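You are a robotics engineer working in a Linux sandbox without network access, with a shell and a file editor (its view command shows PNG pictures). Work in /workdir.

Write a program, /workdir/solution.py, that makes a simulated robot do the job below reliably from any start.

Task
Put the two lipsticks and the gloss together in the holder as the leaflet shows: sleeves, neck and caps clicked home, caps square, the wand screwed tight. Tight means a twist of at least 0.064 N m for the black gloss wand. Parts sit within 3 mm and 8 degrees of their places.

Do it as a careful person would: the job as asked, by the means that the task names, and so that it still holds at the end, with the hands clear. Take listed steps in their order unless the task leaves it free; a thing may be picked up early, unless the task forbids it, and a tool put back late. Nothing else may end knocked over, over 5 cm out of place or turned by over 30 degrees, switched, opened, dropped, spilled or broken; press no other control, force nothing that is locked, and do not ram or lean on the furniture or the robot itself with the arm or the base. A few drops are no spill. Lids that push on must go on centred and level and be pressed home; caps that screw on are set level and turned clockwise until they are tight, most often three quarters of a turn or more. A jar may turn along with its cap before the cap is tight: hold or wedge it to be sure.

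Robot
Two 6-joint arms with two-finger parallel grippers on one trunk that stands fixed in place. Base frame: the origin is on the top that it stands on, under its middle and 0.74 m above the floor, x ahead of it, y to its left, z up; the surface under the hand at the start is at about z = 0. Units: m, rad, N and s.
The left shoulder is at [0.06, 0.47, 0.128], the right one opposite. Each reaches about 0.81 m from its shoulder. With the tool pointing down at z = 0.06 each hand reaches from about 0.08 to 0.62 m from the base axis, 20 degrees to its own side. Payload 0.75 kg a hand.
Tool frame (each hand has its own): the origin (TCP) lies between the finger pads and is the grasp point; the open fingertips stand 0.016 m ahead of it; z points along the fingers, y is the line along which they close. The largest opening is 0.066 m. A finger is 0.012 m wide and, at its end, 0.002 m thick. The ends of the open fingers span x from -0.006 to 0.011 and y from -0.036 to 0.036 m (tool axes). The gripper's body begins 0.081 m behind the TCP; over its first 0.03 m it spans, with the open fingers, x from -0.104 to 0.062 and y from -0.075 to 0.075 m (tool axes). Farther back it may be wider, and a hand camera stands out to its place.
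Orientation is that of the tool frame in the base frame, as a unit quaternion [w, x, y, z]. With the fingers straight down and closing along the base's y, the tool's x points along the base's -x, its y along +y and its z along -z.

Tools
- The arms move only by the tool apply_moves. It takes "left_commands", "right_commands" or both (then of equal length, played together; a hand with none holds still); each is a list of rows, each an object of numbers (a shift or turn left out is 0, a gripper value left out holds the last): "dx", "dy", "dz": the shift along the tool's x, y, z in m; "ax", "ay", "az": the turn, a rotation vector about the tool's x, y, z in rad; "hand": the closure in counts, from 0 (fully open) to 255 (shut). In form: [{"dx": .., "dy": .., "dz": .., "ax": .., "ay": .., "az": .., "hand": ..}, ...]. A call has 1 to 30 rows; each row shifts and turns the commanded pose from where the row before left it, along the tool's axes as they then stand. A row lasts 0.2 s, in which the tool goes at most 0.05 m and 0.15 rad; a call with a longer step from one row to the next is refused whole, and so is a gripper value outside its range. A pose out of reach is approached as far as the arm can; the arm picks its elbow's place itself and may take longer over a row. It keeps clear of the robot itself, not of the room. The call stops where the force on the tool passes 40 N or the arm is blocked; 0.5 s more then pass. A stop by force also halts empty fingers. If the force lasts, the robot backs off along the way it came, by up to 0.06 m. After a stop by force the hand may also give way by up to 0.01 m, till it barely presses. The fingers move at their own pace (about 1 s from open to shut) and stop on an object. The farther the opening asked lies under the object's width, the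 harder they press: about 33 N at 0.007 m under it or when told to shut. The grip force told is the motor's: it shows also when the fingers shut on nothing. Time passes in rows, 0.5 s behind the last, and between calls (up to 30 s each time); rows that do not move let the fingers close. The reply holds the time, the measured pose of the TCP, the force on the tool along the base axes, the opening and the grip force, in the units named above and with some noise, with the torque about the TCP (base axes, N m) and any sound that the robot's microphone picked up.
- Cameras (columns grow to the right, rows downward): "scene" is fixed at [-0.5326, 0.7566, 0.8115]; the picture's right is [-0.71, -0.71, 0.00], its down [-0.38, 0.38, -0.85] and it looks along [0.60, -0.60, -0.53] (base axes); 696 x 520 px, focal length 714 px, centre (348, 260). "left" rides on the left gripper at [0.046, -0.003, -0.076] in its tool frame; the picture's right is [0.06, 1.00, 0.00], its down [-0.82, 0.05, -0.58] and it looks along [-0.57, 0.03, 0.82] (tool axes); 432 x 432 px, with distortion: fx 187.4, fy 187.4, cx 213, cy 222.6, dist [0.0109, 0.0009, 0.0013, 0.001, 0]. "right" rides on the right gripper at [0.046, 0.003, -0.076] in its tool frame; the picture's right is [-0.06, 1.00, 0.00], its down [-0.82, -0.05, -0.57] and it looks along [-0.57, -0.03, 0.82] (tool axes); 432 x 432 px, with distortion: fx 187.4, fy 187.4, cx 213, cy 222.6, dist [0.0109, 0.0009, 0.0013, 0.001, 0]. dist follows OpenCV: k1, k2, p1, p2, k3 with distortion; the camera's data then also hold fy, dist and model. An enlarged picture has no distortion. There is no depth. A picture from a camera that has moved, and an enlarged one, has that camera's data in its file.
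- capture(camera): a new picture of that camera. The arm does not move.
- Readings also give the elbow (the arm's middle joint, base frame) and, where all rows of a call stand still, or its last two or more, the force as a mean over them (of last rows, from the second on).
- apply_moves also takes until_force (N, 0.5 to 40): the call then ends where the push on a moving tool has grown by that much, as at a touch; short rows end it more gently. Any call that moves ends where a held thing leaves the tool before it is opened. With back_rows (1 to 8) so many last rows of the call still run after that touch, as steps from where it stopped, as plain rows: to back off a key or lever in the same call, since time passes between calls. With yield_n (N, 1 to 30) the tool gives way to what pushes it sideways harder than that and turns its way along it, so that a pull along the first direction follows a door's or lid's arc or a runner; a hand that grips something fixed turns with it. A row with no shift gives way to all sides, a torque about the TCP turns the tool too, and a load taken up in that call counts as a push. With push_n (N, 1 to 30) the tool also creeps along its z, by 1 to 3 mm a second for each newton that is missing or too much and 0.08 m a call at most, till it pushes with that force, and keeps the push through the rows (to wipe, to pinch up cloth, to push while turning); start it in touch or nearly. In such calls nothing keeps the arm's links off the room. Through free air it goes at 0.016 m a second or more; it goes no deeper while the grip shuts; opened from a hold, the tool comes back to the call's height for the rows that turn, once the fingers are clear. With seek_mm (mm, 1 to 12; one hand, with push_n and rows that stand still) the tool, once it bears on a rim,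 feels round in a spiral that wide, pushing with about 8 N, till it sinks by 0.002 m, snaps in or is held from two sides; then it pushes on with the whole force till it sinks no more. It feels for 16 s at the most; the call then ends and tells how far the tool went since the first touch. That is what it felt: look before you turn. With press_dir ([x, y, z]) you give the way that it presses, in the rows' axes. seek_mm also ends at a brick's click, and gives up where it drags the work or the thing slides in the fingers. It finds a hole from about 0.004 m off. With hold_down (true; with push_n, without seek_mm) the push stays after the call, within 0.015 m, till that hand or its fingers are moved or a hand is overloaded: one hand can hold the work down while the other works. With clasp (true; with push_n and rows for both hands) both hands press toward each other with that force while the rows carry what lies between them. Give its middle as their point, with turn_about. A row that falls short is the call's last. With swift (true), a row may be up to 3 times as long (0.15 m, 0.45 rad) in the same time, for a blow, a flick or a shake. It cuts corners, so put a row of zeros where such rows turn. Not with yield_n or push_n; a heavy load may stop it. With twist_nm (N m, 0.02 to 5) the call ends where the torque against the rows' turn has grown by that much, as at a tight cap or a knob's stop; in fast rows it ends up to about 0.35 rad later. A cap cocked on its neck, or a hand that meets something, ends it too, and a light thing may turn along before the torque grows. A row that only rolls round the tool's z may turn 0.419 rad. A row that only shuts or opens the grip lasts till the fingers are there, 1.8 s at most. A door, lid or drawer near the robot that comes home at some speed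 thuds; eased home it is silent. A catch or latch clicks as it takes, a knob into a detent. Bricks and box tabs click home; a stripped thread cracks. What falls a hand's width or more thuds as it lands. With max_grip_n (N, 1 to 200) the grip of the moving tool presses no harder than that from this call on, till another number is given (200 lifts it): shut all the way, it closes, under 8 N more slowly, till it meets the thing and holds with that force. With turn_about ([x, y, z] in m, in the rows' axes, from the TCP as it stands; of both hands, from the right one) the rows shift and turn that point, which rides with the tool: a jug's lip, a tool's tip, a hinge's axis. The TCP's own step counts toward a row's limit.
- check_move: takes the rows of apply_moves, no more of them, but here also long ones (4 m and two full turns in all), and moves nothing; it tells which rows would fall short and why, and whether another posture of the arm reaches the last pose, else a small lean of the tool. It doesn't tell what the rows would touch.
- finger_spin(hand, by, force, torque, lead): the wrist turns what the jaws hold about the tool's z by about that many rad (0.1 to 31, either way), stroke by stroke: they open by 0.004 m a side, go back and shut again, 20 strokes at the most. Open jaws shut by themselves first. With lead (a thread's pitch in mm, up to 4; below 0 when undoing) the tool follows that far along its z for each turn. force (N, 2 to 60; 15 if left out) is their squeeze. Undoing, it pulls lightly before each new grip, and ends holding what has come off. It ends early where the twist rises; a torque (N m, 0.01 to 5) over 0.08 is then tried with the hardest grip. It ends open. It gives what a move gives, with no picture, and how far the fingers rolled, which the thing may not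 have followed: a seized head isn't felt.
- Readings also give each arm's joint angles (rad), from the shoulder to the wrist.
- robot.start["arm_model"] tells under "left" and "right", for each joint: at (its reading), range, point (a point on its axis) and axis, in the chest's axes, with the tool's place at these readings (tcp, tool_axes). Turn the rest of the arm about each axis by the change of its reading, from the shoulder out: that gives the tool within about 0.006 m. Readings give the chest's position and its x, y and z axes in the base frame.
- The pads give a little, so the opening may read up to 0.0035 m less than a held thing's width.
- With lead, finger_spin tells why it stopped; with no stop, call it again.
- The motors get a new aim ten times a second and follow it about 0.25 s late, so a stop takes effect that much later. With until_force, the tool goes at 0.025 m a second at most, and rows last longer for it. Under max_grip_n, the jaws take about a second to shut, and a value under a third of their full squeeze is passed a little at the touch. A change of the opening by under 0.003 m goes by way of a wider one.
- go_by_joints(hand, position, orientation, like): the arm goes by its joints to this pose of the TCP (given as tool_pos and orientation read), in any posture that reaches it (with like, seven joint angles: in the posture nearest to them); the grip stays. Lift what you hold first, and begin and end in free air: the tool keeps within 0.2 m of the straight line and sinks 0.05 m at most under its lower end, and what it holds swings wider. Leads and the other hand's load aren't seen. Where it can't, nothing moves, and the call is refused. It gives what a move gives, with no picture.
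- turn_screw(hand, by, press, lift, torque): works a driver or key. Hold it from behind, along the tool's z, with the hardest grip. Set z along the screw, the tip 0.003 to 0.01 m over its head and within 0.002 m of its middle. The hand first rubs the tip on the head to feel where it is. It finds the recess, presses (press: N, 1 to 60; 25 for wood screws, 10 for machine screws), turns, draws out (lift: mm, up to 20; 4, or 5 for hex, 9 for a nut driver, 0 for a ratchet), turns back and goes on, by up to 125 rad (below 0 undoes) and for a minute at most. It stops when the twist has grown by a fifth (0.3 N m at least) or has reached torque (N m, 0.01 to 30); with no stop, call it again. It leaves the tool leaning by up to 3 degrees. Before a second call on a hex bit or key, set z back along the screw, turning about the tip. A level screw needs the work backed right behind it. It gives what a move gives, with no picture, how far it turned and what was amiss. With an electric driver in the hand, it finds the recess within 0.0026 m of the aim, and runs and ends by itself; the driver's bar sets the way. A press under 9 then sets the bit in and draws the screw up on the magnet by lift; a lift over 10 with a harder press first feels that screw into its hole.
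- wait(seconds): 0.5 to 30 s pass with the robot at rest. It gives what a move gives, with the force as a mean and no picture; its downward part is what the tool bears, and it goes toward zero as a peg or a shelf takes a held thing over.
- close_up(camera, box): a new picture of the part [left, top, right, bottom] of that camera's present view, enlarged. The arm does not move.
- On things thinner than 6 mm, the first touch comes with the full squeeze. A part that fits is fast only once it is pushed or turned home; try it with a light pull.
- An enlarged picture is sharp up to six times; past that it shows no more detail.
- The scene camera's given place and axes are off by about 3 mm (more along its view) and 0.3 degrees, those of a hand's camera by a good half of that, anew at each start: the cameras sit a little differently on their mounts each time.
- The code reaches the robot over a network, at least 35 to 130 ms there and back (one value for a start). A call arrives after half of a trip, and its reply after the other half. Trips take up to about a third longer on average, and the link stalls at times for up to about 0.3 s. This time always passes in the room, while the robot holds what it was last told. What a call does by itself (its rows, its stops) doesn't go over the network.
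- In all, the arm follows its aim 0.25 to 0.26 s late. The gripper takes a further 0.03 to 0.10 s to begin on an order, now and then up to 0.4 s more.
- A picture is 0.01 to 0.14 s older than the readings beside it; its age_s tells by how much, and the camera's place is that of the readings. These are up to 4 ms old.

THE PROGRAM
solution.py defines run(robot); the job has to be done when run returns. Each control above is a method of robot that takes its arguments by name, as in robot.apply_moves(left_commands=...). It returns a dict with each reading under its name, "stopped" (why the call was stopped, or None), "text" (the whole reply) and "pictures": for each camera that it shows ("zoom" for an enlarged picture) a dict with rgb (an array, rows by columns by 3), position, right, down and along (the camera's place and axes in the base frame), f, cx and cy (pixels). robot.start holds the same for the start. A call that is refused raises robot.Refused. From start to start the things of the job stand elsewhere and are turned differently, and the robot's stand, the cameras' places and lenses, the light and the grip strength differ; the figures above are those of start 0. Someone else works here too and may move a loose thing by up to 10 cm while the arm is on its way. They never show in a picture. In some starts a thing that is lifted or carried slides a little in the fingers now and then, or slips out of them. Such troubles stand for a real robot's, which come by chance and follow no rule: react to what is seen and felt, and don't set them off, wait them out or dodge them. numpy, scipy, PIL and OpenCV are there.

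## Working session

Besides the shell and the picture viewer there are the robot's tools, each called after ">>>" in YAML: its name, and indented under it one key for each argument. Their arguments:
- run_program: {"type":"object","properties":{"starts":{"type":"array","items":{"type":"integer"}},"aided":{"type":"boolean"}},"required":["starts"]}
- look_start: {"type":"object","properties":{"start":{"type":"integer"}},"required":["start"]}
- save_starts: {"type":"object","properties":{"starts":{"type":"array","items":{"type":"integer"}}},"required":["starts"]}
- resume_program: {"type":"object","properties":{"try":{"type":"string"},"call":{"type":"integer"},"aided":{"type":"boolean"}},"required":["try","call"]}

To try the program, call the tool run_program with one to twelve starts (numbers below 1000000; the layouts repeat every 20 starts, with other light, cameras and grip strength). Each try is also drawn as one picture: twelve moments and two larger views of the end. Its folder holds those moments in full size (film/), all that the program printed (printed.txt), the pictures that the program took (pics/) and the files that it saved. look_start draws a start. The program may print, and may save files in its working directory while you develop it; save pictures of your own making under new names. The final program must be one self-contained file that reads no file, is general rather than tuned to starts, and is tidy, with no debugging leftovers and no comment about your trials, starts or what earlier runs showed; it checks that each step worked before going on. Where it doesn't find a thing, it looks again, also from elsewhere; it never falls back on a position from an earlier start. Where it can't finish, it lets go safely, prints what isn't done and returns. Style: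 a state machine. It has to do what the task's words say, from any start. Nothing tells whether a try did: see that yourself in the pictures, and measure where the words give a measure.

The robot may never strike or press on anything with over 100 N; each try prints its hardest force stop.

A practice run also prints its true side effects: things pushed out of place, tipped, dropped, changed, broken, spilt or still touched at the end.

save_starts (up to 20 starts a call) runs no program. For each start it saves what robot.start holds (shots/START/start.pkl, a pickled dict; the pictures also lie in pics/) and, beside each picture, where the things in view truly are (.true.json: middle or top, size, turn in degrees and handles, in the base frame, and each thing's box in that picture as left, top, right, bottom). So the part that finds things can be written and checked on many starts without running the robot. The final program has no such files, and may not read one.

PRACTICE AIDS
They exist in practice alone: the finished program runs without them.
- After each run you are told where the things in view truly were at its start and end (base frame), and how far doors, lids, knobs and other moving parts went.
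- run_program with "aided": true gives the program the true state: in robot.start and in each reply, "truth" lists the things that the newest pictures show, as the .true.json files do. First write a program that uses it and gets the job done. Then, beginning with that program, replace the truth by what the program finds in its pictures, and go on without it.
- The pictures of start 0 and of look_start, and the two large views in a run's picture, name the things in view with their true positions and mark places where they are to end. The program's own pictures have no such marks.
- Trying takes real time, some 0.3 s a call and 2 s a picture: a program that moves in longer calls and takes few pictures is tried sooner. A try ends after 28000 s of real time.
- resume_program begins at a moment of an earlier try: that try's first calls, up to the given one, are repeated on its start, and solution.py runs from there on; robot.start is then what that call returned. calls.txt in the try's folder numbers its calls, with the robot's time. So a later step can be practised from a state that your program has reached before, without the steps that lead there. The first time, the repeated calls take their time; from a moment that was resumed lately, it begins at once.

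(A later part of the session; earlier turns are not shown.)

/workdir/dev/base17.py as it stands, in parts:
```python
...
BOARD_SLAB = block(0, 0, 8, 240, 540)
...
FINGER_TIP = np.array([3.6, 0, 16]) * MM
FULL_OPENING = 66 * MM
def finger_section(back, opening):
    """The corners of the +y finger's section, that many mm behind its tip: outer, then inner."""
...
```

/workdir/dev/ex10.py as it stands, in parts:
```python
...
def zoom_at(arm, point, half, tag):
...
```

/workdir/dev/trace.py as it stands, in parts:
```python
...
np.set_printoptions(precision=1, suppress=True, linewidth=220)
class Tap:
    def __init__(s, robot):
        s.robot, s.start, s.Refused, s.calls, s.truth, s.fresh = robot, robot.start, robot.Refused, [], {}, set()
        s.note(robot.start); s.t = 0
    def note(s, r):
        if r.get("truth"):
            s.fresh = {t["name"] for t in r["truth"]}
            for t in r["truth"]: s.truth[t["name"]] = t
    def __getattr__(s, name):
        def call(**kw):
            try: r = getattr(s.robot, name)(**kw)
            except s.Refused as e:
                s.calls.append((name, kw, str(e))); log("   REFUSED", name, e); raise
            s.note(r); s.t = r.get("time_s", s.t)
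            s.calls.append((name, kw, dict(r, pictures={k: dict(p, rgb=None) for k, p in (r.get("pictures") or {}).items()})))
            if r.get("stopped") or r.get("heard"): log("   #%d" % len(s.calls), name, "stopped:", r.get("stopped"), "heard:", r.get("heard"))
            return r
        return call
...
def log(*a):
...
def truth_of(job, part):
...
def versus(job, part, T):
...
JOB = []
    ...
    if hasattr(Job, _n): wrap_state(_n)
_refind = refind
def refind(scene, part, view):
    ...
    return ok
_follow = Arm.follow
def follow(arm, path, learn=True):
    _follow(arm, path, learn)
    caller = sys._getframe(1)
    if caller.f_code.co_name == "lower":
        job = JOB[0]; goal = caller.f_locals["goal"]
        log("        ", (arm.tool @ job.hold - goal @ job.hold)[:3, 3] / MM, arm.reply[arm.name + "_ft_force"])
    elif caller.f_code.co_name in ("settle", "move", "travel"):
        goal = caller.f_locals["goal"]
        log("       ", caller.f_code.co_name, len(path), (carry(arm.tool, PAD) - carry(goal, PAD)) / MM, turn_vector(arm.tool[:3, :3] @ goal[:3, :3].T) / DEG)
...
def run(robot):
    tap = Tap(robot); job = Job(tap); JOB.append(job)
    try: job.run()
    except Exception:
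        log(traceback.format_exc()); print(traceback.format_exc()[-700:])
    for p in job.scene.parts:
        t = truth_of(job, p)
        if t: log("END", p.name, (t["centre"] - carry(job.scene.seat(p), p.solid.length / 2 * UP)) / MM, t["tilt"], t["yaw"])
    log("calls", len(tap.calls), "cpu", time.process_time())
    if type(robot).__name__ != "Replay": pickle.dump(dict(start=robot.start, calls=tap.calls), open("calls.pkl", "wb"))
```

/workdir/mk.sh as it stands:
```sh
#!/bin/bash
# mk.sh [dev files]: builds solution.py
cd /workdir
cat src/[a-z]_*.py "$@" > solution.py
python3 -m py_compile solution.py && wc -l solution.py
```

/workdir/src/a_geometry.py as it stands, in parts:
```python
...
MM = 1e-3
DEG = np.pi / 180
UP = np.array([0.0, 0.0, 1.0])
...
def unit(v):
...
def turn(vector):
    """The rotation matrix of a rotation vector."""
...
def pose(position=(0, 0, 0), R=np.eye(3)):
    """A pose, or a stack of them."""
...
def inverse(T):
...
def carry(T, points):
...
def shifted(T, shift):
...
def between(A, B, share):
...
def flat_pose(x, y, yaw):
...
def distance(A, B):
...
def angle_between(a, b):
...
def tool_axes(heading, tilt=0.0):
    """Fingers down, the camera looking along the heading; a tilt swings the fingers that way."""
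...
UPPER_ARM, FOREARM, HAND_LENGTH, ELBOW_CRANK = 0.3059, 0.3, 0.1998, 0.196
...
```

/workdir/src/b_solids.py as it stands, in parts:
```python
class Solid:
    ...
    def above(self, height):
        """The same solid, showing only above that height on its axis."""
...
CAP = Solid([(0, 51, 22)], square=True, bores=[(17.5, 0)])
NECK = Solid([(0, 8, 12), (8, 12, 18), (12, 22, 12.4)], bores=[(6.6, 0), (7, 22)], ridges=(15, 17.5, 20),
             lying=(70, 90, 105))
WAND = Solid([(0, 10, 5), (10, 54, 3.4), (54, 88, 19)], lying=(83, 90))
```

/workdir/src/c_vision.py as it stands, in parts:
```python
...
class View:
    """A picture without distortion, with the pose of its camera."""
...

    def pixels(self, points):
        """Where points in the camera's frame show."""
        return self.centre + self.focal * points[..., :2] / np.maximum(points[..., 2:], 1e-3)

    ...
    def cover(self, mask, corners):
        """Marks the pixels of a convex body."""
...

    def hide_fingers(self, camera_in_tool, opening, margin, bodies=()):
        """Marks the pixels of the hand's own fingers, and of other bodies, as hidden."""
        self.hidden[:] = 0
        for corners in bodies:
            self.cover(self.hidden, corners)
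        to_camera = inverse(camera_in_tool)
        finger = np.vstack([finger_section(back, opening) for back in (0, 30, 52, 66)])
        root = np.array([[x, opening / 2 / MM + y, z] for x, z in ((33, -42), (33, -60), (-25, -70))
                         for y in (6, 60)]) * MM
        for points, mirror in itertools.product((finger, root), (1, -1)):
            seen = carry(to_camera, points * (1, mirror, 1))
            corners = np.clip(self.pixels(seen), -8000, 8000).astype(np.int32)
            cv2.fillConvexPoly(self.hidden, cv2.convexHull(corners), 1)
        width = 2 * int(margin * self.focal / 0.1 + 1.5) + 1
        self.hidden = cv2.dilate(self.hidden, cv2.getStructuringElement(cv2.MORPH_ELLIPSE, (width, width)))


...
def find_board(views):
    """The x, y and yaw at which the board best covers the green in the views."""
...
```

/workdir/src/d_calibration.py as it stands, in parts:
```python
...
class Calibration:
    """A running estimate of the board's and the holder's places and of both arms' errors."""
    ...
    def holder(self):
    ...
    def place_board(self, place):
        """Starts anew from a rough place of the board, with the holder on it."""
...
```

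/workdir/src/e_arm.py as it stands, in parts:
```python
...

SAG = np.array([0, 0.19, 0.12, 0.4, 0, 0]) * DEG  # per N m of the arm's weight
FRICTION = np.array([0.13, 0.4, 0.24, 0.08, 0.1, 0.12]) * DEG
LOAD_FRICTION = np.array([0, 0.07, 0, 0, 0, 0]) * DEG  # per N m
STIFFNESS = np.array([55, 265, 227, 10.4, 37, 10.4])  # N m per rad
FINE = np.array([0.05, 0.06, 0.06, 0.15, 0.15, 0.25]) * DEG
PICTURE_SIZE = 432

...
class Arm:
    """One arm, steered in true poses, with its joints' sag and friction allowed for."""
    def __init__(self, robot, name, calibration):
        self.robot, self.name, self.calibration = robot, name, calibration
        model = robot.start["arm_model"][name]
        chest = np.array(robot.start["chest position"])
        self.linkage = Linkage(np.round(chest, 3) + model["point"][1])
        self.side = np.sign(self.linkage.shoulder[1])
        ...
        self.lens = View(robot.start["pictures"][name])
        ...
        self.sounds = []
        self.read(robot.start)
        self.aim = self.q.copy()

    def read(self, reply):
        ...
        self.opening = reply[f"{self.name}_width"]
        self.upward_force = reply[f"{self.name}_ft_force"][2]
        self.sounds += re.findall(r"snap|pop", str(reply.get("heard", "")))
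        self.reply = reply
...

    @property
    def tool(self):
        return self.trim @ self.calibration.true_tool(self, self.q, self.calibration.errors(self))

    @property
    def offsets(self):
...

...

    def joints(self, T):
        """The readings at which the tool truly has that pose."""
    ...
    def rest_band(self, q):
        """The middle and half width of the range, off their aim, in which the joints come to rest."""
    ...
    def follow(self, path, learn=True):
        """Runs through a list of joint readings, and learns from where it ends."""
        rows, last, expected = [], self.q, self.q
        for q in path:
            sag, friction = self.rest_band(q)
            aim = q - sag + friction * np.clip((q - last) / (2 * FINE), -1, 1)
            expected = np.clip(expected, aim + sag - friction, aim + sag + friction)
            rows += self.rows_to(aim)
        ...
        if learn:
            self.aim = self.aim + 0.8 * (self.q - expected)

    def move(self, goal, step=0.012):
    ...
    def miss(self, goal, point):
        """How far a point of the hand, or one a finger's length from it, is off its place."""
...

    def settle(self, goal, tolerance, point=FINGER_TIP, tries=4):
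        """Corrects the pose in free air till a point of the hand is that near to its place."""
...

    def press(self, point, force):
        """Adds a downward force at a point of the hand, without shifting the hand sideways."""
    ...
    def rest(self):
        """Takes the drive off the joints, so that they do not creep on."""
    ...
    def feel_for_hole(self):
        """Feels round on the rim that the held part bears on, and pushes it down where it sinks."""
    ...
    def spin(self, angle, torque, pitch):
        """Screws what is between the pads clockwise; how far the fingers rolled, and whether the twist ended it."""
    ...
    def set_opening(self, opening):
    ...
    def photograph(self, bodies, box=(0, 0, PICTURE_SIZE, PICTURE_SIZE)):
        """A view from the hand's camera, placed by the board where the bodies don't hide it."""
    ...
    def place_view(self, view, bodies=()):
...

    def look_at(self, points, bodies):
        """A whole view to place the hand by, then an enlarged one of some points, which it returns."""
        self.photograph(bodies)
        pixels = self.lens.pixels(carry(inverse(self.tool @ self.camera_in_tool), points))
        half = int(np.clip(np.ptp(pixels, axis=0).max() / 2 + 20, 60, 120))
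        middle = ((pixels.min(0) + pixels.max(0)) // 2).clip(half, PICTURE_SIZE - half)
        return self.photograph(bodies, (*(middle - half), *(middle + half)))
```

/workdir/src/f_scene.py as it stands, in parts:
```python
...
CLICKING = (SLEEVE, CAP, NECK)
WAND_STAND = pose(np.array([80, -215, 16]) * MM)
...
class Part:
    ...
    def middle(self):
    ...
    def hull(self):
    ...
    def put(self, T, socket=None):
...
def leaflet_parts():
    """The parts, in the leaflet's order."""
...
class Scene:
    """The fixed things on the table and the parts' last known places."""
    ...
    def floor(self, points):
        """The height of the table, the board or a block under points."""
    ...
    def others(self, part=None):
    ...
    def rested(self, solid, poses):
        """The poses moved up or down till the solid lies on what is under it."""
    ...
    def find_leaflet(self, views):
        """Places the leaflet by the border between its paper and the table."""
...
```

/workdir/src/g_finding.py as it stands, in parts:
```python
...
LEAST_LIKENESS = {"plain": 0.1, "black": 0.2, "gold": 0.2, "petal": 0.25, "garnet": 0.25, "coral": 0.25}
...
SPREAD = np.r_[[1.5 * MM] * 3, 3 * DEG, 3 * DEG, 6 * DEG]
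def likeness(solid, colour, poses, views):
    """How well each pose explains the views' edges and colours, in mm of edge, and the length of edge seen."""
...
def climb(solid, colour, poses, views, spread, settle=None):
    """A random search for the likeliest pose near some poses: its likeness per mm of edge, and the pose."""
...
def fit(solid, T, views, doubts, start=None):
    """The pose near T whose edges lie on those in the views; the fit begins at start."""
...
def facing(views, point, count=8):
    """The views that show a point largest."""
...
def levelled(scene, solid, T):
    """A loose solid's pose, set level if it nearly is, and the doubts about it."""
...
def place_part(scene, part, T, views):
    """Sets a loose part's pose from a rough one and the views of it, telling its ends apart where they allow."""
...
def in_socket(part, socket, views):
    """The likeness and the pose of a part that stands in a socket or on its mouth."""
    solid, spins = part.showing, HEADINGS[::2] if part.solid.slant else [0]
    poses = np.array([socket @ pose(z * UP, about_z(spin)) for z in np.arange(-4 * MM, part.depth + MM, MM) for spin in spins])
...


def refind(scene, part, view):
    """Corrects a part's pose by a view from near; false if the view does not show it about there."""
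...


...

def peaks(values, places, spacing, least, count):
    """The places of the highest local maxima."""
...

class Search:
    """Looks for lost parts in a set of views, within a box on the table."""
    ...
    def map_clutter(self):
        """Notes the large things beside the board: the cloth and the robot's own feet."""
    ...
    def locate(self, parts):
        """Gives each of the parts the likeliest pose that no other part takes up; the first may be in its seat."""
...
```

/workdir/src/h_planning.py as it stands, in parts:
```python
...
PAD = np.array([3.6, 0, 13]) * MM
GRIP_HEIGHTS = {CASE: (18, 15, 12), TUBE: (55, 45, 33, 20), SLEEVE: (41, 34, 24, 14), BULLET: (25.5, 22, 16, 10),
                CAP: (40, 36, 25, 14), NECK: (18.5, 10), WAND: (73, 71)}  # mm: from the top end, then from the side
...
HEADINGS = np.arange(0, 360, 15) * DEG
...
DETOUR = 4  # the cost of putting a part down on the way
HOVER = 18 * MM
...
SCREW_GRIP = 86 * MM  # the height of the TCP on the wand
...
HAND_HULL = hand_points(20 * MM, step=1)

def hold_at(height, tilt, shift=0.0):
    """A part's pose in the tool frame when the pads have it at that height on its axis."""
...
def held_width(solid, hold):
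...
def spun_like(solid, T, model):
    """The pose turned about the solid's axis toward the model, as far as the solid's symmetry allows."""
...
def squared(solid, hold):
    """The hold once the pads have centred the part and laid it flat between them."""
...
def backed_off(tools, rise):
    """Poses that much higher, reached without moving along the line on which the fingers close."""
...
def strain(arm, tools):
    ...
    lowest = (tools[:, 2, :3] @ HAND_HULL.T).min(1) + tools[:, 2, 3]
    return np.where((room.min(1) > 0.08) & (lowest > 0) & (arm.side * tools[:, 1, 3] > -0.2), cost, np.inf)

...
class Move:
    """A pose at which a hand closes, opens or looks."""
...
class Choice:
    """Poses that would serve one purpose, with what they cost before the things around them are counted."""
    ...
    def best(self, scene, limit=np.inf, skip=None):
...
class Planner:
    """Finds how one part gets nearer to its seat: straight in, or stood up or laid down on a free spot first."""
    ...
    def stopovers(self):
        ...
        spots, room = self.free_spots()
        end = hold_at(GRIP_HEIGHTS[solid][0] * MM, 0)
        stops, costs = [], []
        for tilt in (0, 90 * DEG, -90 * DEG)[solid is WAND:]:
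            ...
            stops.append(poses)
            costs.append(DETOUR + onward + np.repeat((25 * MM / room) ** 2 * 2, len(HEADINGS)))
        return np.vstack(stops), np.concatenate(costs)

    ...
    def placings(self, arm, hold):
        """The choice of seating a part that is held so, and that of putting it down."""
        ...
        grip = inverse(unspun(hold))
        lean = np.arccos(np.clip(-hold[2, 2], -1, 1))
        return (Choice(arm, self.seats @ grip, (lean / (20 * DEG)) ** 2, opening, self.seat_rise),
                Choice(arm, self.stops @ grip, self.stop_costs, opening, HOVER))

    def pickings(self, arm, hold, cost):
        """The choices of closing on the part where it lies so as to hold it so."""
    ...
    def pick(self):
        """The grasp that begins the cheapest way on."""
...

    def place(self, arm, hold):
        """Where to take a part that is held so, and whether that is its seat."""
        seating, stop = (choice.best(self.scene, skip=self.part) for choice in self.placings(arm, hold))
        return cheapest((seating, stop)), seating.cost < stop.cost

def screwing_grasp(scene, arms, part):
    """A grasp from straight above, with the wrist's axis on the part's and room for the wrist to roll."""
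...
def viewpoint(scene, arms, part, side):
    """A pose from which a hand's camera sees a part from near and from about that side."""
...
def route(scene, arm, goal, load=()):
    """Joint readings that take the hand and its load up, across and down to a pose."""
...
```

```bash
cd /workdir; cp -r src /workdir/dev/src_v1; python3 - <<'EOF'
import re
def sub(path, old, new, count=1):
    s = open(path).read()
    assert s.count(old) >= 1, (path, old)
    open(path, "w").write(s.replace(old, new, count))

sub("src/b_solids.py", "bores=[(6.6, 0), (7, 22)]", "bores=[(7, 0), (9.9, 22)]")

A = "src/e_arm.py"
sub(A, """SAG = np.array([0, 0.19, 0.12, 0.4, 0, 0]) * DEG  # per N m of the arm's weight
FRICTION = np.array([0.13, 0.4, 0.24, 0.08, 0.1, 0.12]) * DEG
LOAD_FRICTION = np.array([0, 0.07, 0, 0, 0, 0]) * DEG  # per N m
""", """SAG = np.array([0, 0.2, 0.1, 0.5, 0.25, 0]) * DEG  # per N m of the arm's weight
FRICTION = np.array([0.16, 0.42, 0.38, 0.12, 0.21, 0.12]) * DEG
LOAD_FRICTION = np.array([0, 0.105, 0, 0, 0, 0]) * DEG  # per N m
""")
sub(A, "FINE = np.array([0.05, 0.06, 0.06, 0.15, 0.15, 0.25]) * DEG\n", "FINE = 0.12 * DEG  # a joint is not driven against its friction for less\nSCATTER = 0.25 * DEG  # of where a joint comes to rest\n")
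sub(A, """        self.read(robot.start)
        self.aim = self.q.copy()
""", """        self.read(robot.start)
        self.aim = self.q - self.rest_band(self.q)[0]
""")
sub(A, """        self.upward_force = reply[f"{self.name}_ft_force"][2]
""", "")
sub(A, """        rows, last, expected = [], self.q, self.q
        for q in path:
            sag, friction = self.rest_band(q)
            aim = q - sag + friction * np.clip((q - last) / (2 * FINE), -1, 1)
""", """        rows, last, expected, lean = [], self.q, self.q, 0
        for q in path:
            sag, friction = self.rest_band(q)
            lean = np.clip(lean + (q - last) / FINE, -1, 1)
            aim = q - sag + friction * lean
""")
sub(A, """            self.aim = self.aim + 0.8 * (self.q - expected)
""", """            miss = self.q - expected
            self.aim = self.aim + miss - 0.65 * miss.clip(-SCATTER, SCATTER)
""")
sub(A, "def settle(self, goal, tolerance, point=FINGER_TIP, tries=4):", "def settle(self, goal, tolerance, point=FINGER_TIP, tries=3):")
sub(A, '''    def look_at(self, points, bodies):
        """A whole view to place the hand by, then an enlarged one of some points, which it returns."""
        self.photograph(bodies)
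        pixels = self.lens.pixels(carry(inverse(self.tool @ self.camera_in_tool), points))
        half = int(np.clip(np.ptp(pixels, axis=0).max() / 2 + 20, 60, 120))
''', '''    def zoom_at(self, points, bodies, least=36):
        """An enlarged view of some points, of at least so many pixels round them."""
        pixels = self.lens.pixels(carry(inverse(self.tool @ self.camera_in_tool), points))
        half = int(np.clip(np.ptp(pixels, axis=0).max() / 2 + least / 3, least, 120))
''')

G = "src/g_finding.py"
s = open(G).read()
a, b = s.index("def refind("), s.index("def peaks(")
s = s[:a] + '''def refind(scene, part, views):
    """Corrects a part's pose by fresh views; false if they do not show it about there."""
    if part.socket is None:
        score, T = climb(part.solid, part.colour, part.pose[None], views, SPREAD, scene.rested)
        level, doubts = levelled(scene, part.solid, between(part.pose, T, 0.5))
        T = fit(part.solid, level, views, doubts, T)
    else:
        score, T = in_socket(part, part.socket, views)
    shift = np.linalg.norm((carry(T, part.solid.middle) - part.middle)[:2])
    part.pose, part.score = T, score
    return score > LEAST_LIKENESS[part.colour] and shift < 5 * MM


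def seen_hold(part, hold, tool, views):
    """The part's pose in the tool frame, as the hand's own view and one from the side show it."""
    views = [view.from_frame(tool) for view in views]
    doubts = np.r_[1.5 * MM, 0.2 * MM, 1.0 * MM, 0.5 * DEG, 3 * DEG, 0.5 * DEG]
    _, kept = climb(part.solid, part.colour, hold[None], views, np.r_[MM, 0, 1.5 * MM, 0, DEG, 0])
    kept = fit(part.solid, hold, views, doubts, kept)
    tilts = np.outer(np.arange(-40, 41, 2) * DEG, (0, 1, 0))
    swung = np.array([pose(PAD, turn(tilt)) @ pose(-PAD) @ hold for tilt in tilts])
    _, slid = climb(part.solid, part.colour, swung, views, np.r_[2 * MM, 0, 3 * MM, 0, 2 * DEG, 0])
    slid = fit(part.solid, slid, views, doubts * (2, 1, 4, 1, 2, 1))
    scores, lengths = likeness(part.solid, part.colour, np.array([kept, slid]), views)
    part.holds = kept, slid, scores, lengths
    return slid if scores[1] > scores[0] + 0.15 * lengths[0] else kept


''' + s[b:]
open(G, "w").write(s)

sub("src/c_vision.py", '''    def pixels(self, points):''', '''    def from_frame(self, T):
        """The same view, with its pose told in the frame that has the pose T."""
        view = copy.copy(self)
        view.pose = inverse(T) @ self.pose
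        return view

    def pixels(self, points):''')

sub("src/f_scene.py", '''    @property
    def showing(self):
        """What shows of it in its socket."""
        return self.solid if self.solid is CAP else self.solid.above(self.depth)
''', '''    @property
    def sunk(self):
        """How much of it its socket hides."""
        return 0 if self.solid is CAP else self.depth
''')
sub(G, "solid, spins = part.showing, HEADINGS", "solid, spins = part.solid.above(part.sunk - MM), HEADINGS")

H = "src/h_planning.py"
sub(H, '''def hold_at(''', '''def hand_bodies(arm):
    """The corners of an arm's two fingers and of its gripper's body."""
    finger = np.vstack([finger_section(back, arm.opening) for back in (0, 52, 74)])
    return [carry(arm.tool, points) for points in (finger, finger * (1, -1, 1), HAND_HULL[HAND_HULL[:, 2] < -60 * MM])]


def hold_at(''')
sub(H, '''    return np.where((room.min(1) > 0.08) & (lowest > 0) & (arm.side * tools[:, 1, 3] > -0.2), cost, np.inf)''',
'''    across = -arm.side * (tools[:, 1, 3:] - tools[:, 1, 2:3] * (0, HAND_LENGTH))
    return np.where((room.min(1) > 0.08) & (lowest > 0) & (across.max(1) < 0.2), cost, np.inf)''')
sub(H, '''            costs.append(DETOUR + onward + np.repeat((25 * MM / room) ** 2 * 2, len(HEADINGS)))
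''', '''            costs.append(DETOUR + onward + np.repeat(drawbacks, len(HEADINGS)))
''')
sub(H, '''        end = hold_at(GRIP_HEIGHTS[solid][0] * MM, 0)
''', '''        drawbacks = 2 * (25 * MM / room) ** 2 + (np.linalg.norm(spots - self.seats[0, :3, 3], axis=1) / 0.3) ** 2
        end = hold_at(GRIP_HEIGHTS[solid][0] * MM, 0)
''')
sub(H, '''        lean = np.arccos(np.clip(-hold[2, 2], -1, 1))
        return (Choice(arm, self.seats @ grip, (lean / (20 * DEG)) ** 2, opening, self.seat_rise),
''', '''        lean = np.arccos(np.clip(-hold[2, 2], -1, 1))
        spare = carry(grip, finger_section(0, 0))[:, 2].min() - self.part.sunk
        cost = (lean / (20 * DEG)) ** 2 if spare > (MM if self.part.solid in CLICKING else -3.5 * MM) else np.inf
        return (Choice(arm, self.seats @ grip, cost, opening, self.seat_rise),
''')
sub(H, '''    def place(self, arm, hold):
        """Where to take a part that is held so, and whether that is its seat."""
        seating, stop = (choice.best(self.scene, skip=self.part) for choice in self.placings(arm, hold))
''', '''    def place(self, arm, hold, reluctance):
        """Where to take a part that is held so, and whether that is its seat."""
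        seating, stop = (choice.best(self.scene, skip=self.part) for choice in self.placings(arm, hold))
        seating.cost += reluctance
''')
EOF
cat > src/z_job.py <<'EOF'


# ---------------------------------------------------------------------------- the job

SURVEY = (  # the camera's x and y from the board's middle, and its heading, for the left hand
    (-0.14, 0.17, 0), (0.0, 0.17, 0), (-0.05, 0.18, -90), (-0.05, 0.37, -90), (-0.30, 0.19, 0))
WIDER_SURVEY = ((-0.12, 0.35, 0), (0.05, 0.35, 0), (-0.05, 0.25, 90), (-0.17, 0.22, -130))
SURVEY_HEIGHT = 0.3
SURVEY_BOXES = ((0, 0, 228, 228), (204, 0, 432, 228))
LOOKOUT = np.array([0.13, 0.44, 0.19])  # where the left hand waits and watches, from the board's middle
PATIENCE = 14  # how often a state may come up for one part
PLAY = 2.5 * MM  # how far above its seat a part may seem to be
SNUG = 4.5 * MM  # within this of its seat, what holds a part up is its catch
BEARING = 5.5 * MM  # a hand that stays so far above its aim bears on something
THREAD_TURN, THREAD_TRAVEL, THREAD_PITCH = 12.3, 4 * MM, 2
TIGHT = 0.08  # N m


class Job:
    """The state machine. Each state is a method that returns the next one."""

    def __init__(self, robot):
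        self.robot = robot
        self.calibration = Calibration()
        self.arms = [Arm(robot, name, self.calibration) for name in ("right", "left")]
        self.scene = Scene(self.calibration, leaflet_parts())
        self.todo = list(self.scene.parts)
        self.arm = self.arms[-1]  # the arm at work
        self.move = None  # where its hand closes or opens next
        self.hold = None  # the part's pose in the tool frame while it is held
        self.origin = None  # where the held part was taken from
        self.misses = 0  # how often it has not gone in since
        self.clicked = False
        self.turned = 0.0
        self.visits = Counter()

    @property
    def part(self):
        return self.todo[0]

    def run(self):
        state = self.orient
        while state:
            self.visits[state] += 1
            if self.visits[state] > PATIENCE:
                state = self.finish
            try:
                state = state()
            except (Stopped, self.robot.Refused) as trouble:
                print(f"Interrupted: {trouble}")
                state = None if state == self.finish else self.recover
        print(f"Not done: {', '.join(part.name for part in self.todo)}." if self.todo else "The set is together.")

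    # ------------------------------------------------------------------------ states

    def orient(self):
        """Finds the board in the first pictures."""
        views = [arm.lens for arm in self.arms]
        for arm in self.arms:
            arm.lens.hide_fingers(arm.mount, arm.opening, 3 * MM)
        self.calibration.place_board(find_board([*views, View(self.robot.start["pictures"]["scene"])]))
        for arm in self.arms:
            arm.place_view(arm.lens)
        self.scene.leaflet = self.calibration.board @ flat_pose(BOARD_SLAB[1][0] + 15 * MM, 0, 0)
        return self.survey

    def survey(self):
        """Photographs the table from above and finds all parts that are not yet home."""
        wide = self.visits[self.survey] > 1 and self.part.pose is None and self.visits[self.survey] % 2 == 0
        whole, enlarged = [], []
        for arm in sorted(self.arms, key=lambda arm: arm is not self.arm):
            self.use(arm, FULL_OPENING)
            for x, y, heading in SURVEY + WIDER_SURVEY * wide:
                R = tool_axes(arm.side * heading * DEG, 10 * DEG)
                eye = carry(self.calibration.board, (x, arm.side * y, SURVEY_HEIGHT))
                self.travel(pose(eye - R @ arm.mount[:3, 3], R))
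                whole.append(arm.photograph(self.bodies()))
                enlarged += [arm.photograph(self.bodies(), box) for box in SURVEY_BOXES]
        board = self.calibration.board
        for view in whole + enlarged:
            view.pose = board @ inverse(view.board) @ view.pose
        self.scene.find_leaflet(whole + enlarged)
        for part in self.todo:
            part.put(None)
        wand, stand = self.todo[-1], board @ WAND_STAND
        score, T = in_socket(wand, stand, facing(enlarged, stand[:3, 3] + wand.solid.length * UP))
        wand.score = score
        if score > LEAST_LIKENESS[wand.colour]:
            wand.put(T, stand)
        low, high = ((-0.12, -0.52), (0.68, 0.52)) if wide else board[:2, 3] + ((-0.32, -0.42), (0.24, 0.42))
        search = Search(self.scene, enlarged, low, high)
        search.map_clutter()
        search.locate([part for part in self.todo if part.pose is None])
        return self.choose

    def choose(self):
        """Plans the next grasp, once it is known where the next part is and which way round."""
        if not self.todo:
            return self.finish
        if self.part.pose is None:
            return self.survey
        if self.part.rival is not None and self.visits[self.inspect] < 4:
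            return self.inspect
        self.move = Planner(self.scene, self.arms, self.part).pick()
        return self.approach if self.move.arm else self.survey

    def inspect(self):
        """Looks at one end of the part from near."""
        part = self.part
        end = (part.pose, part.rival)[self.visits[self.inspect] % 2][:3, 2] * (1, 1, 0)
        side = unit(end + 0.2 * unit((0, np.sign(part.middle[1]), 0) - part.middle * (1, 0, 0)))
        move = viewpoint(self.scene, self.arms, part, unit(side + 0.7 * UP))
        if move.arm:
            self.use(move.arm)
            self.travel(move.tool)
            view = self.look(part.hull)
            if not refind(self.scene, part, [view]):
                return self.survey
            place_part(self.scene, part, part.pose, [view, *part.views])
        return self.choose

    def approach(self):
        """Brings the open hand over the part and aims it by a fresh look."""
        part, move = self.part, self.move
        self.use(move.arm, move.opening)
        self.travel(move.hover)
        before = part.pose
        if not refind(self.scene, part, [self.look(part.hull)]):
            return self.survey
        move.tool = spun_like(part.solid, part.pose, before) @ inverse(before) @ move.tool
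        return self.grasp

    def grasp(self):
        """Closes on the part, checks the width between the pads and lifts."""
        arm, part, move = self.arm, self.part, self.move
        if not self.reach_down(move):
            return self.withdraw
        hold = squared(part.solid, inverse(arm.tool) @ part.pose)
        arm.set_opening(0)
        if not self.grips(hold):
            return self.withdraw
        seated = part.socket is not None and distance(part.socket, self.scene.seat(part)) < PLAY
        rise = (self.scene.floor(part.hull) - part.hull[:, 2]).max() + HOVER
        self.hold, self.origin, self.misses = hold, part.pose, 0
        part.put(None)
        if seated:
            return self.insert
        arm.move(backed_off(arm.tool, rise))
        return self.bring

    def bring(self):
        """Takes the part over its seat or over a free spot, and looks at how it lies in the hand."""
        arm, part = self.arm, self.part
        reluctance = 3 * DETOUR * (self.misses > 1 and part.solid is not WAND)
        move, seating = Planner(self.scene, self.arms, part).place(arm, self.hold, reluctance)
        if not move.arm:
            move = Move(0, arm, self.origin @ inverse(self.hold), self.move.opening, HOVER)
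        self.move, planned = move, self.hold
        self.travel(move.hover)
        points = np.vstack([carry(arm.tool @ planned, part.solid.hull), carry(move.tool @ planned, part.depth * UP)])
        views = [self.look(points), self.watch(points)]
        self.hold = seen_hold(part, planned, arm.tool, views)
        if not self.grips(self.hold):
            return self.recover
        if distance(self.hold, planned) > 6 * MM or angle_between(self.hold[:3, 2], planned[:3, 2]) > 6 * DEG:
            return self.bring
        move.tool = move.tool @ planned @ inverse(self.hold)
        return self.insert if seating else self.set_down

    def set_down(self):
        """Stands or lays the part on the free spot, to take it anew from there."""
        self.lower(self.move.tool, 0)
        self.part.put(self.scene.rested(self.part.solid, (self.move.tool @ self.hold)[None])[0])
        self.release()
        return self.choose if refind(self.scene, self.part, [self.look(self.part.hull)]) else self.survey

    def insert(self):
        """Lowers the part into its seat and presses it home till it clicks."""
        arm, part = self.arm, self.part
        seat = spun_like(part.solid, self.scene.seat(part), arm.tool @ self.hold)
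        self.move.tool, self.move.rise = seat @ inverse(self.hold), part.depth + HOVER * 2 / 3
        arm.sounds.clear()
        self.lower(self.move.tool, part.depth)
        if self.height_over(self.move.tool) > SNUG and "snap" not in arm.sounds:
            arm.feel_for_hole()
        if self.height_over(self.move.tool) > SNUG and "snap" not in arm.sounds:
            self.misses += 1
            arm.rest()
            arm.move(self.move.hover)
            return self.bring
        for _ in range(6):
            if part.solid in CLICKING and "snap" not in arm.sounds:
                arm.press((arm.tool @ self.hold)[:3, 3], 4)
        self.clicked = arm.sounds[-1:] == ["snap"]
        part.put(seat, seat)
        self.release()
        return self.check

    def check(self):
        """Looks whether the part stands in its seat."""
        part = self.part
        seen = refind(self.scene, part, [self.look(part.hull), self.watch(part.hull)])
        if self.clicked:
            part.put(part.socket, part.socket)
        elif not seen:
            return self.survey
        elif part.solid in CLICKING or part.pose[2, 3] > part.socket[2, 3] + PLAY:
            return self.choose
        return self.screw if part.solid is WAND else self.advance

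    def screw(self):
        """Turns the wand clockwise till its twist has risen to the mark three times running."""
        part = self.part
        self.move = move = screwing_grasp(self.scene, self.arms, part)
        self.use(move.arm, move.opening)
        tight = 0
        for _ in range(12):
            self.travel(move.hover)
            if not refind(self.scene, part, [self.look(part.hull), self.watch(part.hull)]):
                return self.survey
            if tight == 3:
                break
            move.tool[:3, 3] = carry(part.pose, SCREW_GRIP * UP)
            if self.reach_down(move):
                angle, stopped = self.arm.spin(4.0, TIGHT, THREAD_PITCH)
                self.turned, tight = self.turned + angle, tight + 1 if stopped else 0
                self.arm.set_opening(move.opening)
            self.arm.move(backed_off(self.arm.tool, move.rise))
        return self.advance

    def advance(self):
        """Goes on to the next part."""
        self.todo.pop(0)
        self.visits.clear()
        self.clicked = False
        return self.choose

    def withdraw(self):
        """Backs off from a grasp that went wrong."""
        self.arm.rest()
        self.arm.set_opening(self.move.opening)
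        self.arm.move(self.move.hover)
        return self.survey if self.visits[self.withdraw] % 3 == 0 else self.choose

    def recover(self):
        """Gets clear after a stop, with the part if it is still in the hand."""
        arm = self.arm
        arm.read(self.robot.wait(seconds=1))
        arm.aim = arm.q.copy()
        if self.hold is not None and not self.grips(self.hold):
            self.hold = None
            arm.set_opening(self.move.opening)
        arm.move(backed_off(arm.tool, 2 * HOVER))
        return self.survey if self.hold is None else self.bring

    def finish(self):
        """Puts back what the hand holds and takes the hands away."""
        if self.hold is not None:
            self.move = Move(0, self.arm, self.origin @ inverse(self.hold), self.move.opening, 4 * HOVER)
            self.travel(self.move.hover)
            self.lower(self.move.tool, 0)
            self.release()
        self.park()

    # ------------------------------------------------------------------------ steps that the states share

    def bodies(self):
        held = [] if self.hold is None else [carry(self.arm.tool @ self.hold, self.part.solid.hull)]
        return held + [part.hull for part in self.scene.others()]

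    def look(self, points):
        """An enlarged view of some points from the hand at work, once a whole view has placed that hand."""
        self.arm.photograph(self.bodies())
        return self.arm.zoom_at(points, self.bodies(), 60)

    def watch(self, points):
        """An enlarged view of some points from the hand that waits, less what stands before them."""
        watcher, hand = self.arms[self.arm is self.arms[0]], hand_bodies(self.arm)
        view = watcher.zoom_at(points, self.bodies() + hand)
        eye = view.pose[:2, 3]
        reach = np.linalg.norm(points[:, :2] - eye, axis=1).min()
        nearer = [part.hull for part in self.scene.others(self.part) if np.linalg.norm(part.middle[:2] - eye) < reach - 10 * MM]
        view.hide(hand + nearer, 2)
        return view

    def travel(self, goal):
        load = () if self.hold is None else carry(self.hold, self.part.solid.hull)
        self.arm.follow(route(self.scene, self.arm, goal, load))

    def park(self):
        """Takes the hand at work aside, to where its camera sees the holder."""
        place = carry(self.calibration.board, LOOKOUT * (1, self.arm.side, 1))
        x, y, _ = self.calibration.holder[:3, 3] - place
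        self.travel(pose(place, tool_axes(np.arctan2(y, x), 10 * DEG)))
        self.arm.photograph(self.bodies())

    def use(self, arm, opening=None):
        """Makes an arm the one at work, after the other has made way."""
        if arm is not self.arm:
            self.park()
            self.arm = arm
        if opening is not None and abs(opening - arm.opening) > MM:
            arm.set_opening(opening)

    def reach_down(self, move):
        """Goes from above to a pose with the fingers open; false if something is in the way."""
        self.arm.settle(move.hover, 1.2 * MM, tries=2)
        self.arm.move(move.tool, step=8 * MM)
        if self.arm.miss(move.tool, PAD) < BEARING:
            self.arm.settle(move.tool, MM, PAD)
        return self.arm.miss(move.tool, PAD) < 3 * MM

    def grips(self, hold):
        return -3.5 * MM < self.arm.opening - held_width(self.part.solid, hold) < MM

    def height_over(self, goal):
        return (self.arm.tool @ self.hold - goal @ self.hold)[2, 3]

    def lower(self, goal, depth):
        """Lowers the held part toward a pose of the hand, and a little beyond, till it bears on something."""
        arm, first = self.arm, min(depth + 4 * MM, self.height_over(goal) + 7 * MM)
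        arm.move(shifted(goal, first * UP), step=8 * MM)
        arm.settle(shifted(goal, first * UP), 0.8 * MM, self.hold[:3, 3])
        for level in np.linspace(first, -4 * MM, int(first / (5 * MM)) + 3)[1:]:
            arm.follow([arm.joints(shifted(goal, level * UP))], learn=False)
            if self.height_over(goal) - level > BEARING or "snap" in arm.sounds:
                break

    def release(self):
        arm = self.arm
        arm.rest()
        arm.set_opening(self.move.opening)
        rise = carry(arm.tool @ self.hold, self.part.solid.hull)[:, 2].max() + HOVER - carry(arm.tool, FINGER_TIP)[2]
        self.hold = None
        arm.sounds.clear()
        arm.move(backed_off(arm.tool, rise))


def run(robot):
    Job(robot).run()
EOF
python3 - <<'EOF'
def sub(path, old, new, count=1):
    s = open(path).read()
    assert s.count(old) >= 1, (path, old)
    open(path, "w").write(s.replace(old, new, count))
sub("/workdir/src/c_vision.py", '''    def hide_fingers(self''', '''    def hide(self, bodies, margin):
        """Marks the pixels of convex bodies as hidden, and widens all that is hidden by so many pixels."""
        for corners in bodies:
            self.cover(self.hidden, corners)
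        self.hidden = cv2.dilate(self.hidden, cv2.getStructuringElement(cv2.MORPH_ELLIPSE, (2 * margin + 1,) * 2))

    def hide_fingers(self''')
sub("/workdir/src/c_vision.py", '''        for corners in bodies:
            self.cover(self.hidden, corners)
        to_camera''', '''        to_camera''')
sub("/workdir/src/c_vision.py", '''        width = 2 * int(margin * self.focal / 0.1 + 1.5) + 1
        self.hidden = cv2.dilate(self.hidden, cv2.getStructuringElement(cv2.MORPH_ELLIPSE, (width, width)))
''', '''        self.hide(bodies, int(margin * self.focal / 0.1 + 1.5))
''')
EOF
```

```text
(no output)
```

```bash
cd /workdir; python3 - <<'EOF'
def sub(path, old, new, count=1):
    s = open(path).read()
    assert s.count(old) >= 1, (path, old)
    open(path, "w").write(s.replace(old, new, count))
J = "src/z_job.py"
sub(J, "self.arm = self.arms[-1]  # the arm at work", "self.arm = self.arms[0]  # the arm at work")
sub(J, """+ 15 * MM, 0, 0)
        return self.survey""", """+ 15 * MM, 0, 0)
        self.use(self.arms[1])
        return self.survey""")
T = "dev/trace.py"
sub(T, """        def call(**kw):
""", """        def call(**kw):
            if len(s.calls) > CALL_LIMIT or s.t > TIME_LIMIT: raise Abort()
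""")
sub(T, "class Tap:", "CALL_LIMIT, TIME_LIMIT = 800, 1300\nclass Abort(Exception): pass\nclass Tap:")
s = open(T).read()
a, b = s.index("_refind = refind"), s.index("_follow = Arm.follow")
s = s[:a] + '''DUMPS = []
def pack(v): return dict(png=cv2.imencode(".png", v.rgb)[1], focal=v.focal, centre=v.centre, pose=v.pose.copy(), cast=v.cast, hidden=cv2.imencode(".png", v.hidden)[1], agreement=getattr(v, "agreement", None))
def dump(kind, part, views, **more):
    job = JOB[0]
    DUMPS.append(dict(kind=kind, call=len(job.robot.calls), name=part.name, views=[pack(v) for v in views], truth=truth_of(job, part), x=job.calibration.x.copy(), arm=job.arm.name, opening=job.arm.opening,
                      others={p.name: p.pose for p in job.scene.others(part)}, state=sys._getframe(2).f_code.co_name, **more))
_refind = refind
def refind(scene, part, views):
    dump("refind", part, views, pose=part.pose, socket=part.socket)
    before = part.middle; ok = _refind(scene, part, views)
    log("     refind", ok, "score %.2f" % part.score, "shift", (part.middle - before) / MM, versus(JOB[0], part, part.pose), "agree", *[np.round(np.array(v.agreement) * 100).astype(int) for v in views])
    return ok
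_seen_hold = seen_hold
def seen_hold(part, hold, tool, views):
    dump("hold", part, views, hold=hold, tool=tool)
    return _seen_hold(part, hold, tool, views)
_feel = Arm.feel_for_hole
def feel(arm):
    job = JOB[0]; t = job.robot.t; _feel(arm)
    log("     seek %.0f s" % (job.robot.t - t), (arm.tool @ job.hold - job.move.tool @ job.hold)[:3, 3] / MM, [l for l in arm.reply["text"].split("\\n") if not l.startswith(("left_", "right_", "chest", "time_s", "stopped")) and ":" in l and "truth" not in l][:4])
Arm.feel_for_hole = feel
''' + s[b:]
s = s.replace('''        log("        ", (arm.tool @ job.hold - goal @ job.hold)[:3, 3] / MM, arm.reply''', '''        log("         level %.1f" % (caller.f_locals["level"] / MM), (arm.tool @ job.hold - goal @ job.hold)[:3, 3] / MM, arm.reply''')
s = s.replace('''    except Exception:
''', '''    except Abort:
        log("ABORT"); print("abort")
    except Exception:
''')
s = s.replace('''    if type(robot)''', '''    pickle.dump(DUMPS, open("dumps.pkl", "wb"))
    if type(robot)''')
open(T, "w").write(s)
EOF
./mk.sh dev/trace.py; python3 -m pyflakes solution.py 2>&1 | head; grep -n "showing\|look_at\|upward_force" src/*.py; cat dev/data.py; sed -n 1,40p dev/t18.py | cut -c1-200
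```

```text
2070 solution.py
python3.13: No module named pyflakes
src/b_solids.py:55:        """The same solid, showing only above that height on its axis."""
src/g_finding.py:70:    showing = [view for view in views if view.shows(view.project(point), -20)]
src/g_finding.py:71:    return sorted(showing, key=lambda view: np.linalg.norm(view.pose[:3, 3] - point) / view.focal)[:count]
from lib import *
import os
def replay(path, verbose=False):
    """replays the calibration; returns cal, arms, survey views, close views, truth (calibrated frame)"""
    D=pickle.load(open(path,'rb')); st=D['start']
    cal=Calibration(); arms={h:Arm(FakeRobot(st),h,cal) for h in('left','right')}
    views=[View(st['pictures'][c]) for c in('left','right','scene')]
    for a,v in zip(arms.values(),views): v.hide_fingers(a.mount,a.opening,3*MM)
    cal.place_board(find_board(views))
    for a,v in zip(arms.values(),views): a.place_view(v)
    out=[]
    for l in D['log']:
        if l['tag']=='scene': continue
        v=View(dict(l['pic'],rgb=cv2.imdecode(l['pic']['rgb'],1))); v.tag=l['tag']; a=arms[l['arm']]; a.opening=l['opening']; v.arm=l['arm']
        a.place_view(v); v.board=cal.board; v.opening=a.opening; v.cam=a.camera_in_tool; out.append(v)
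        if verbose: print(l['arm'],v.tag,np.array(v.agreement),cal.x[:3]*1000)
    for v in out: v.pose=cal.board@inverse(v.board)@v.pose
    T={k:dict(t) for k,t in D['truth'].items()}
    b=T['green work board']; M=cal.board@inverse(flat_pose(*b['centre'][:2],(b['yaw']+90)*DEG))
    for t in T.values(): t['centre']=carry(M,t['centre']); t['yaw']=None if t.get('yaw') is None else t['yaw']+np.arctan2(M[1,0],M[0,0])/DEG
    return dict(x=cal.x,P=cal.covariance,truth=T,views=[dict(rgb=v.rgb,f=v.focal,c=v.centre,pose=v.pose,tag=v.tag,arm=v.arm,opening=v.opening,cam=v.cam,agreement=v.agreement) for v in out])
def load(s):
    c=f'/tmp/cache_{s}.pkl'
    if not os.path.exists(c): pickle.dump(replay(f'/workdir/data/{s}.pkl'),open(c,'wb'))
    D=pickle.load(open(c,'rb')); cal=Calibration(); cal.x=D['x']; cal.covariance=D['P']; survey,close=[],[]
    for d in D['views']:
        P=d['pose']; v=View(dict(rgb=d['rgb'],f=d['f'],cx=d['c'][0]+.5,cy=d['c'][1]+.5,position=P[:3,3],right=P[:3,0],down=P[:3,1],along=P[:3,2]))
        v.tag=d['tag']; v.arm=d['arm']; v.agreement=d['agreement']; v.hide_fingers(d['cam'],d['opening'],0.5*MM); v.tool=v.pose@inverse(d['cam']); v.cam=d['cam']; v.opening=d['opening']; cal.balance(v,cal.greens[v.arm])
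        (survey if 'survey' in v.tag else close).append(v)
    return cal,survey,close,D['truth']
def crop(v,p,half,size=160,rgb=None):
    u=v.project(np.array(p)); r=half*v.focal/carry(inverse(v.pose),p)[2]
    A=np.array([[2*r/size,0,u[0]-r],[0,2*r/size,u[1]-r]])
    return cv2.warpAffine(v.rgb if rgb is None else rgb,A,(size,size),flags=cv2.INTER_CUBIC|cv2.WARP_INVERSE_MAP)
STARTS=list(range(200,220))
from t11 import *
def world(s):
    D=pickle.load(open(f'/workdir/data/{s}.pkl','rb')); F=pickle.load(open(f'/workdir/data/found{s}.pkl','rb'))
    cal,_,_,T=load(s); ref=pickle.load(open(f'/workdir/data/ref{s}.pkl','rb'))
    sc=Scene(cal,[Part(*p) for p in PARTS+[WANDP]]); sc.leaflet=F['leaflet']; sc.clutter=F['clutter']
    for p in sc.parts:
        p.pose=F['poses'].get(p.name,F['poses'].get('wand'))
        if 'silver' in p.name: p.pose=ref[p.name]
        if p.pose[2,2]<-0.95: p.pose=reversals(p.solid,p.pose)[1]
    arms=[Arm(FakeRobot(D['start']),h,cal) for h in('left','right')]
    return sc,arms
def descr(m):
    R=m.tool[:3,:3]; hd=np.arctan2(-R[0,1],R[1,1]); tilt=np.arcsin(R[:,2]@about_z(hd)[:,0])
    return f"{m.arm.name[0]} c{m.cost:4.1f} at {carry(m.tool,PAD)*1000//1} hd {hd/DEG:4.0f} tilt {tilt/DEG:3.0f} roll {np.arcsin(R[2,1])/DEG:3.0f} op {m.opening/MM:.0f}"
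if __name__=='__main__':
  flip='flip' in sys.argv
  for s in [int(a) for a in sys.argv[1:] if a.isdigit()]:
    sc,arms=world(s)
    for p in sc.parts:
        odd=p.pose[2,2]<0.98
        if flip and not odd: continue
        if flip: p.pose=sc.rested(p.solid,reversals(p.solid,p.pose)[[8 if p.solid.slant else 1]])[0]
        for leg in range(4):
            t0=time.time(); pl=Planner(sc,arms,p); m=pl.pick(); t1=time.time()-t0
            if m.arm is None: print(s,p.name,'NO PLAN <<<',p.pose[:3,3],p.pose[:3,2]); break
            hold=inverse(m.tool)@p.pose
            if p.solid.square: hold=hold@pose(R=about_z(wrapped(np.arctan2(-hold[1,0],hold[1,1]),np.pi/2)))
            d,seated=pl.place(m.arm,hold)
            if odd or not seated or m.cost+d.cost>2.5 or 'all' in sys.argv: print(s,f'{p.name:23s}',descr(m),'->','SEAT' if seated else 'put ',descr(d),'up %.1f'%(d.tool@hold)[2,2],'%.1fs'%t1)
            p.pose=d.tool@hold
            if seated: break
```

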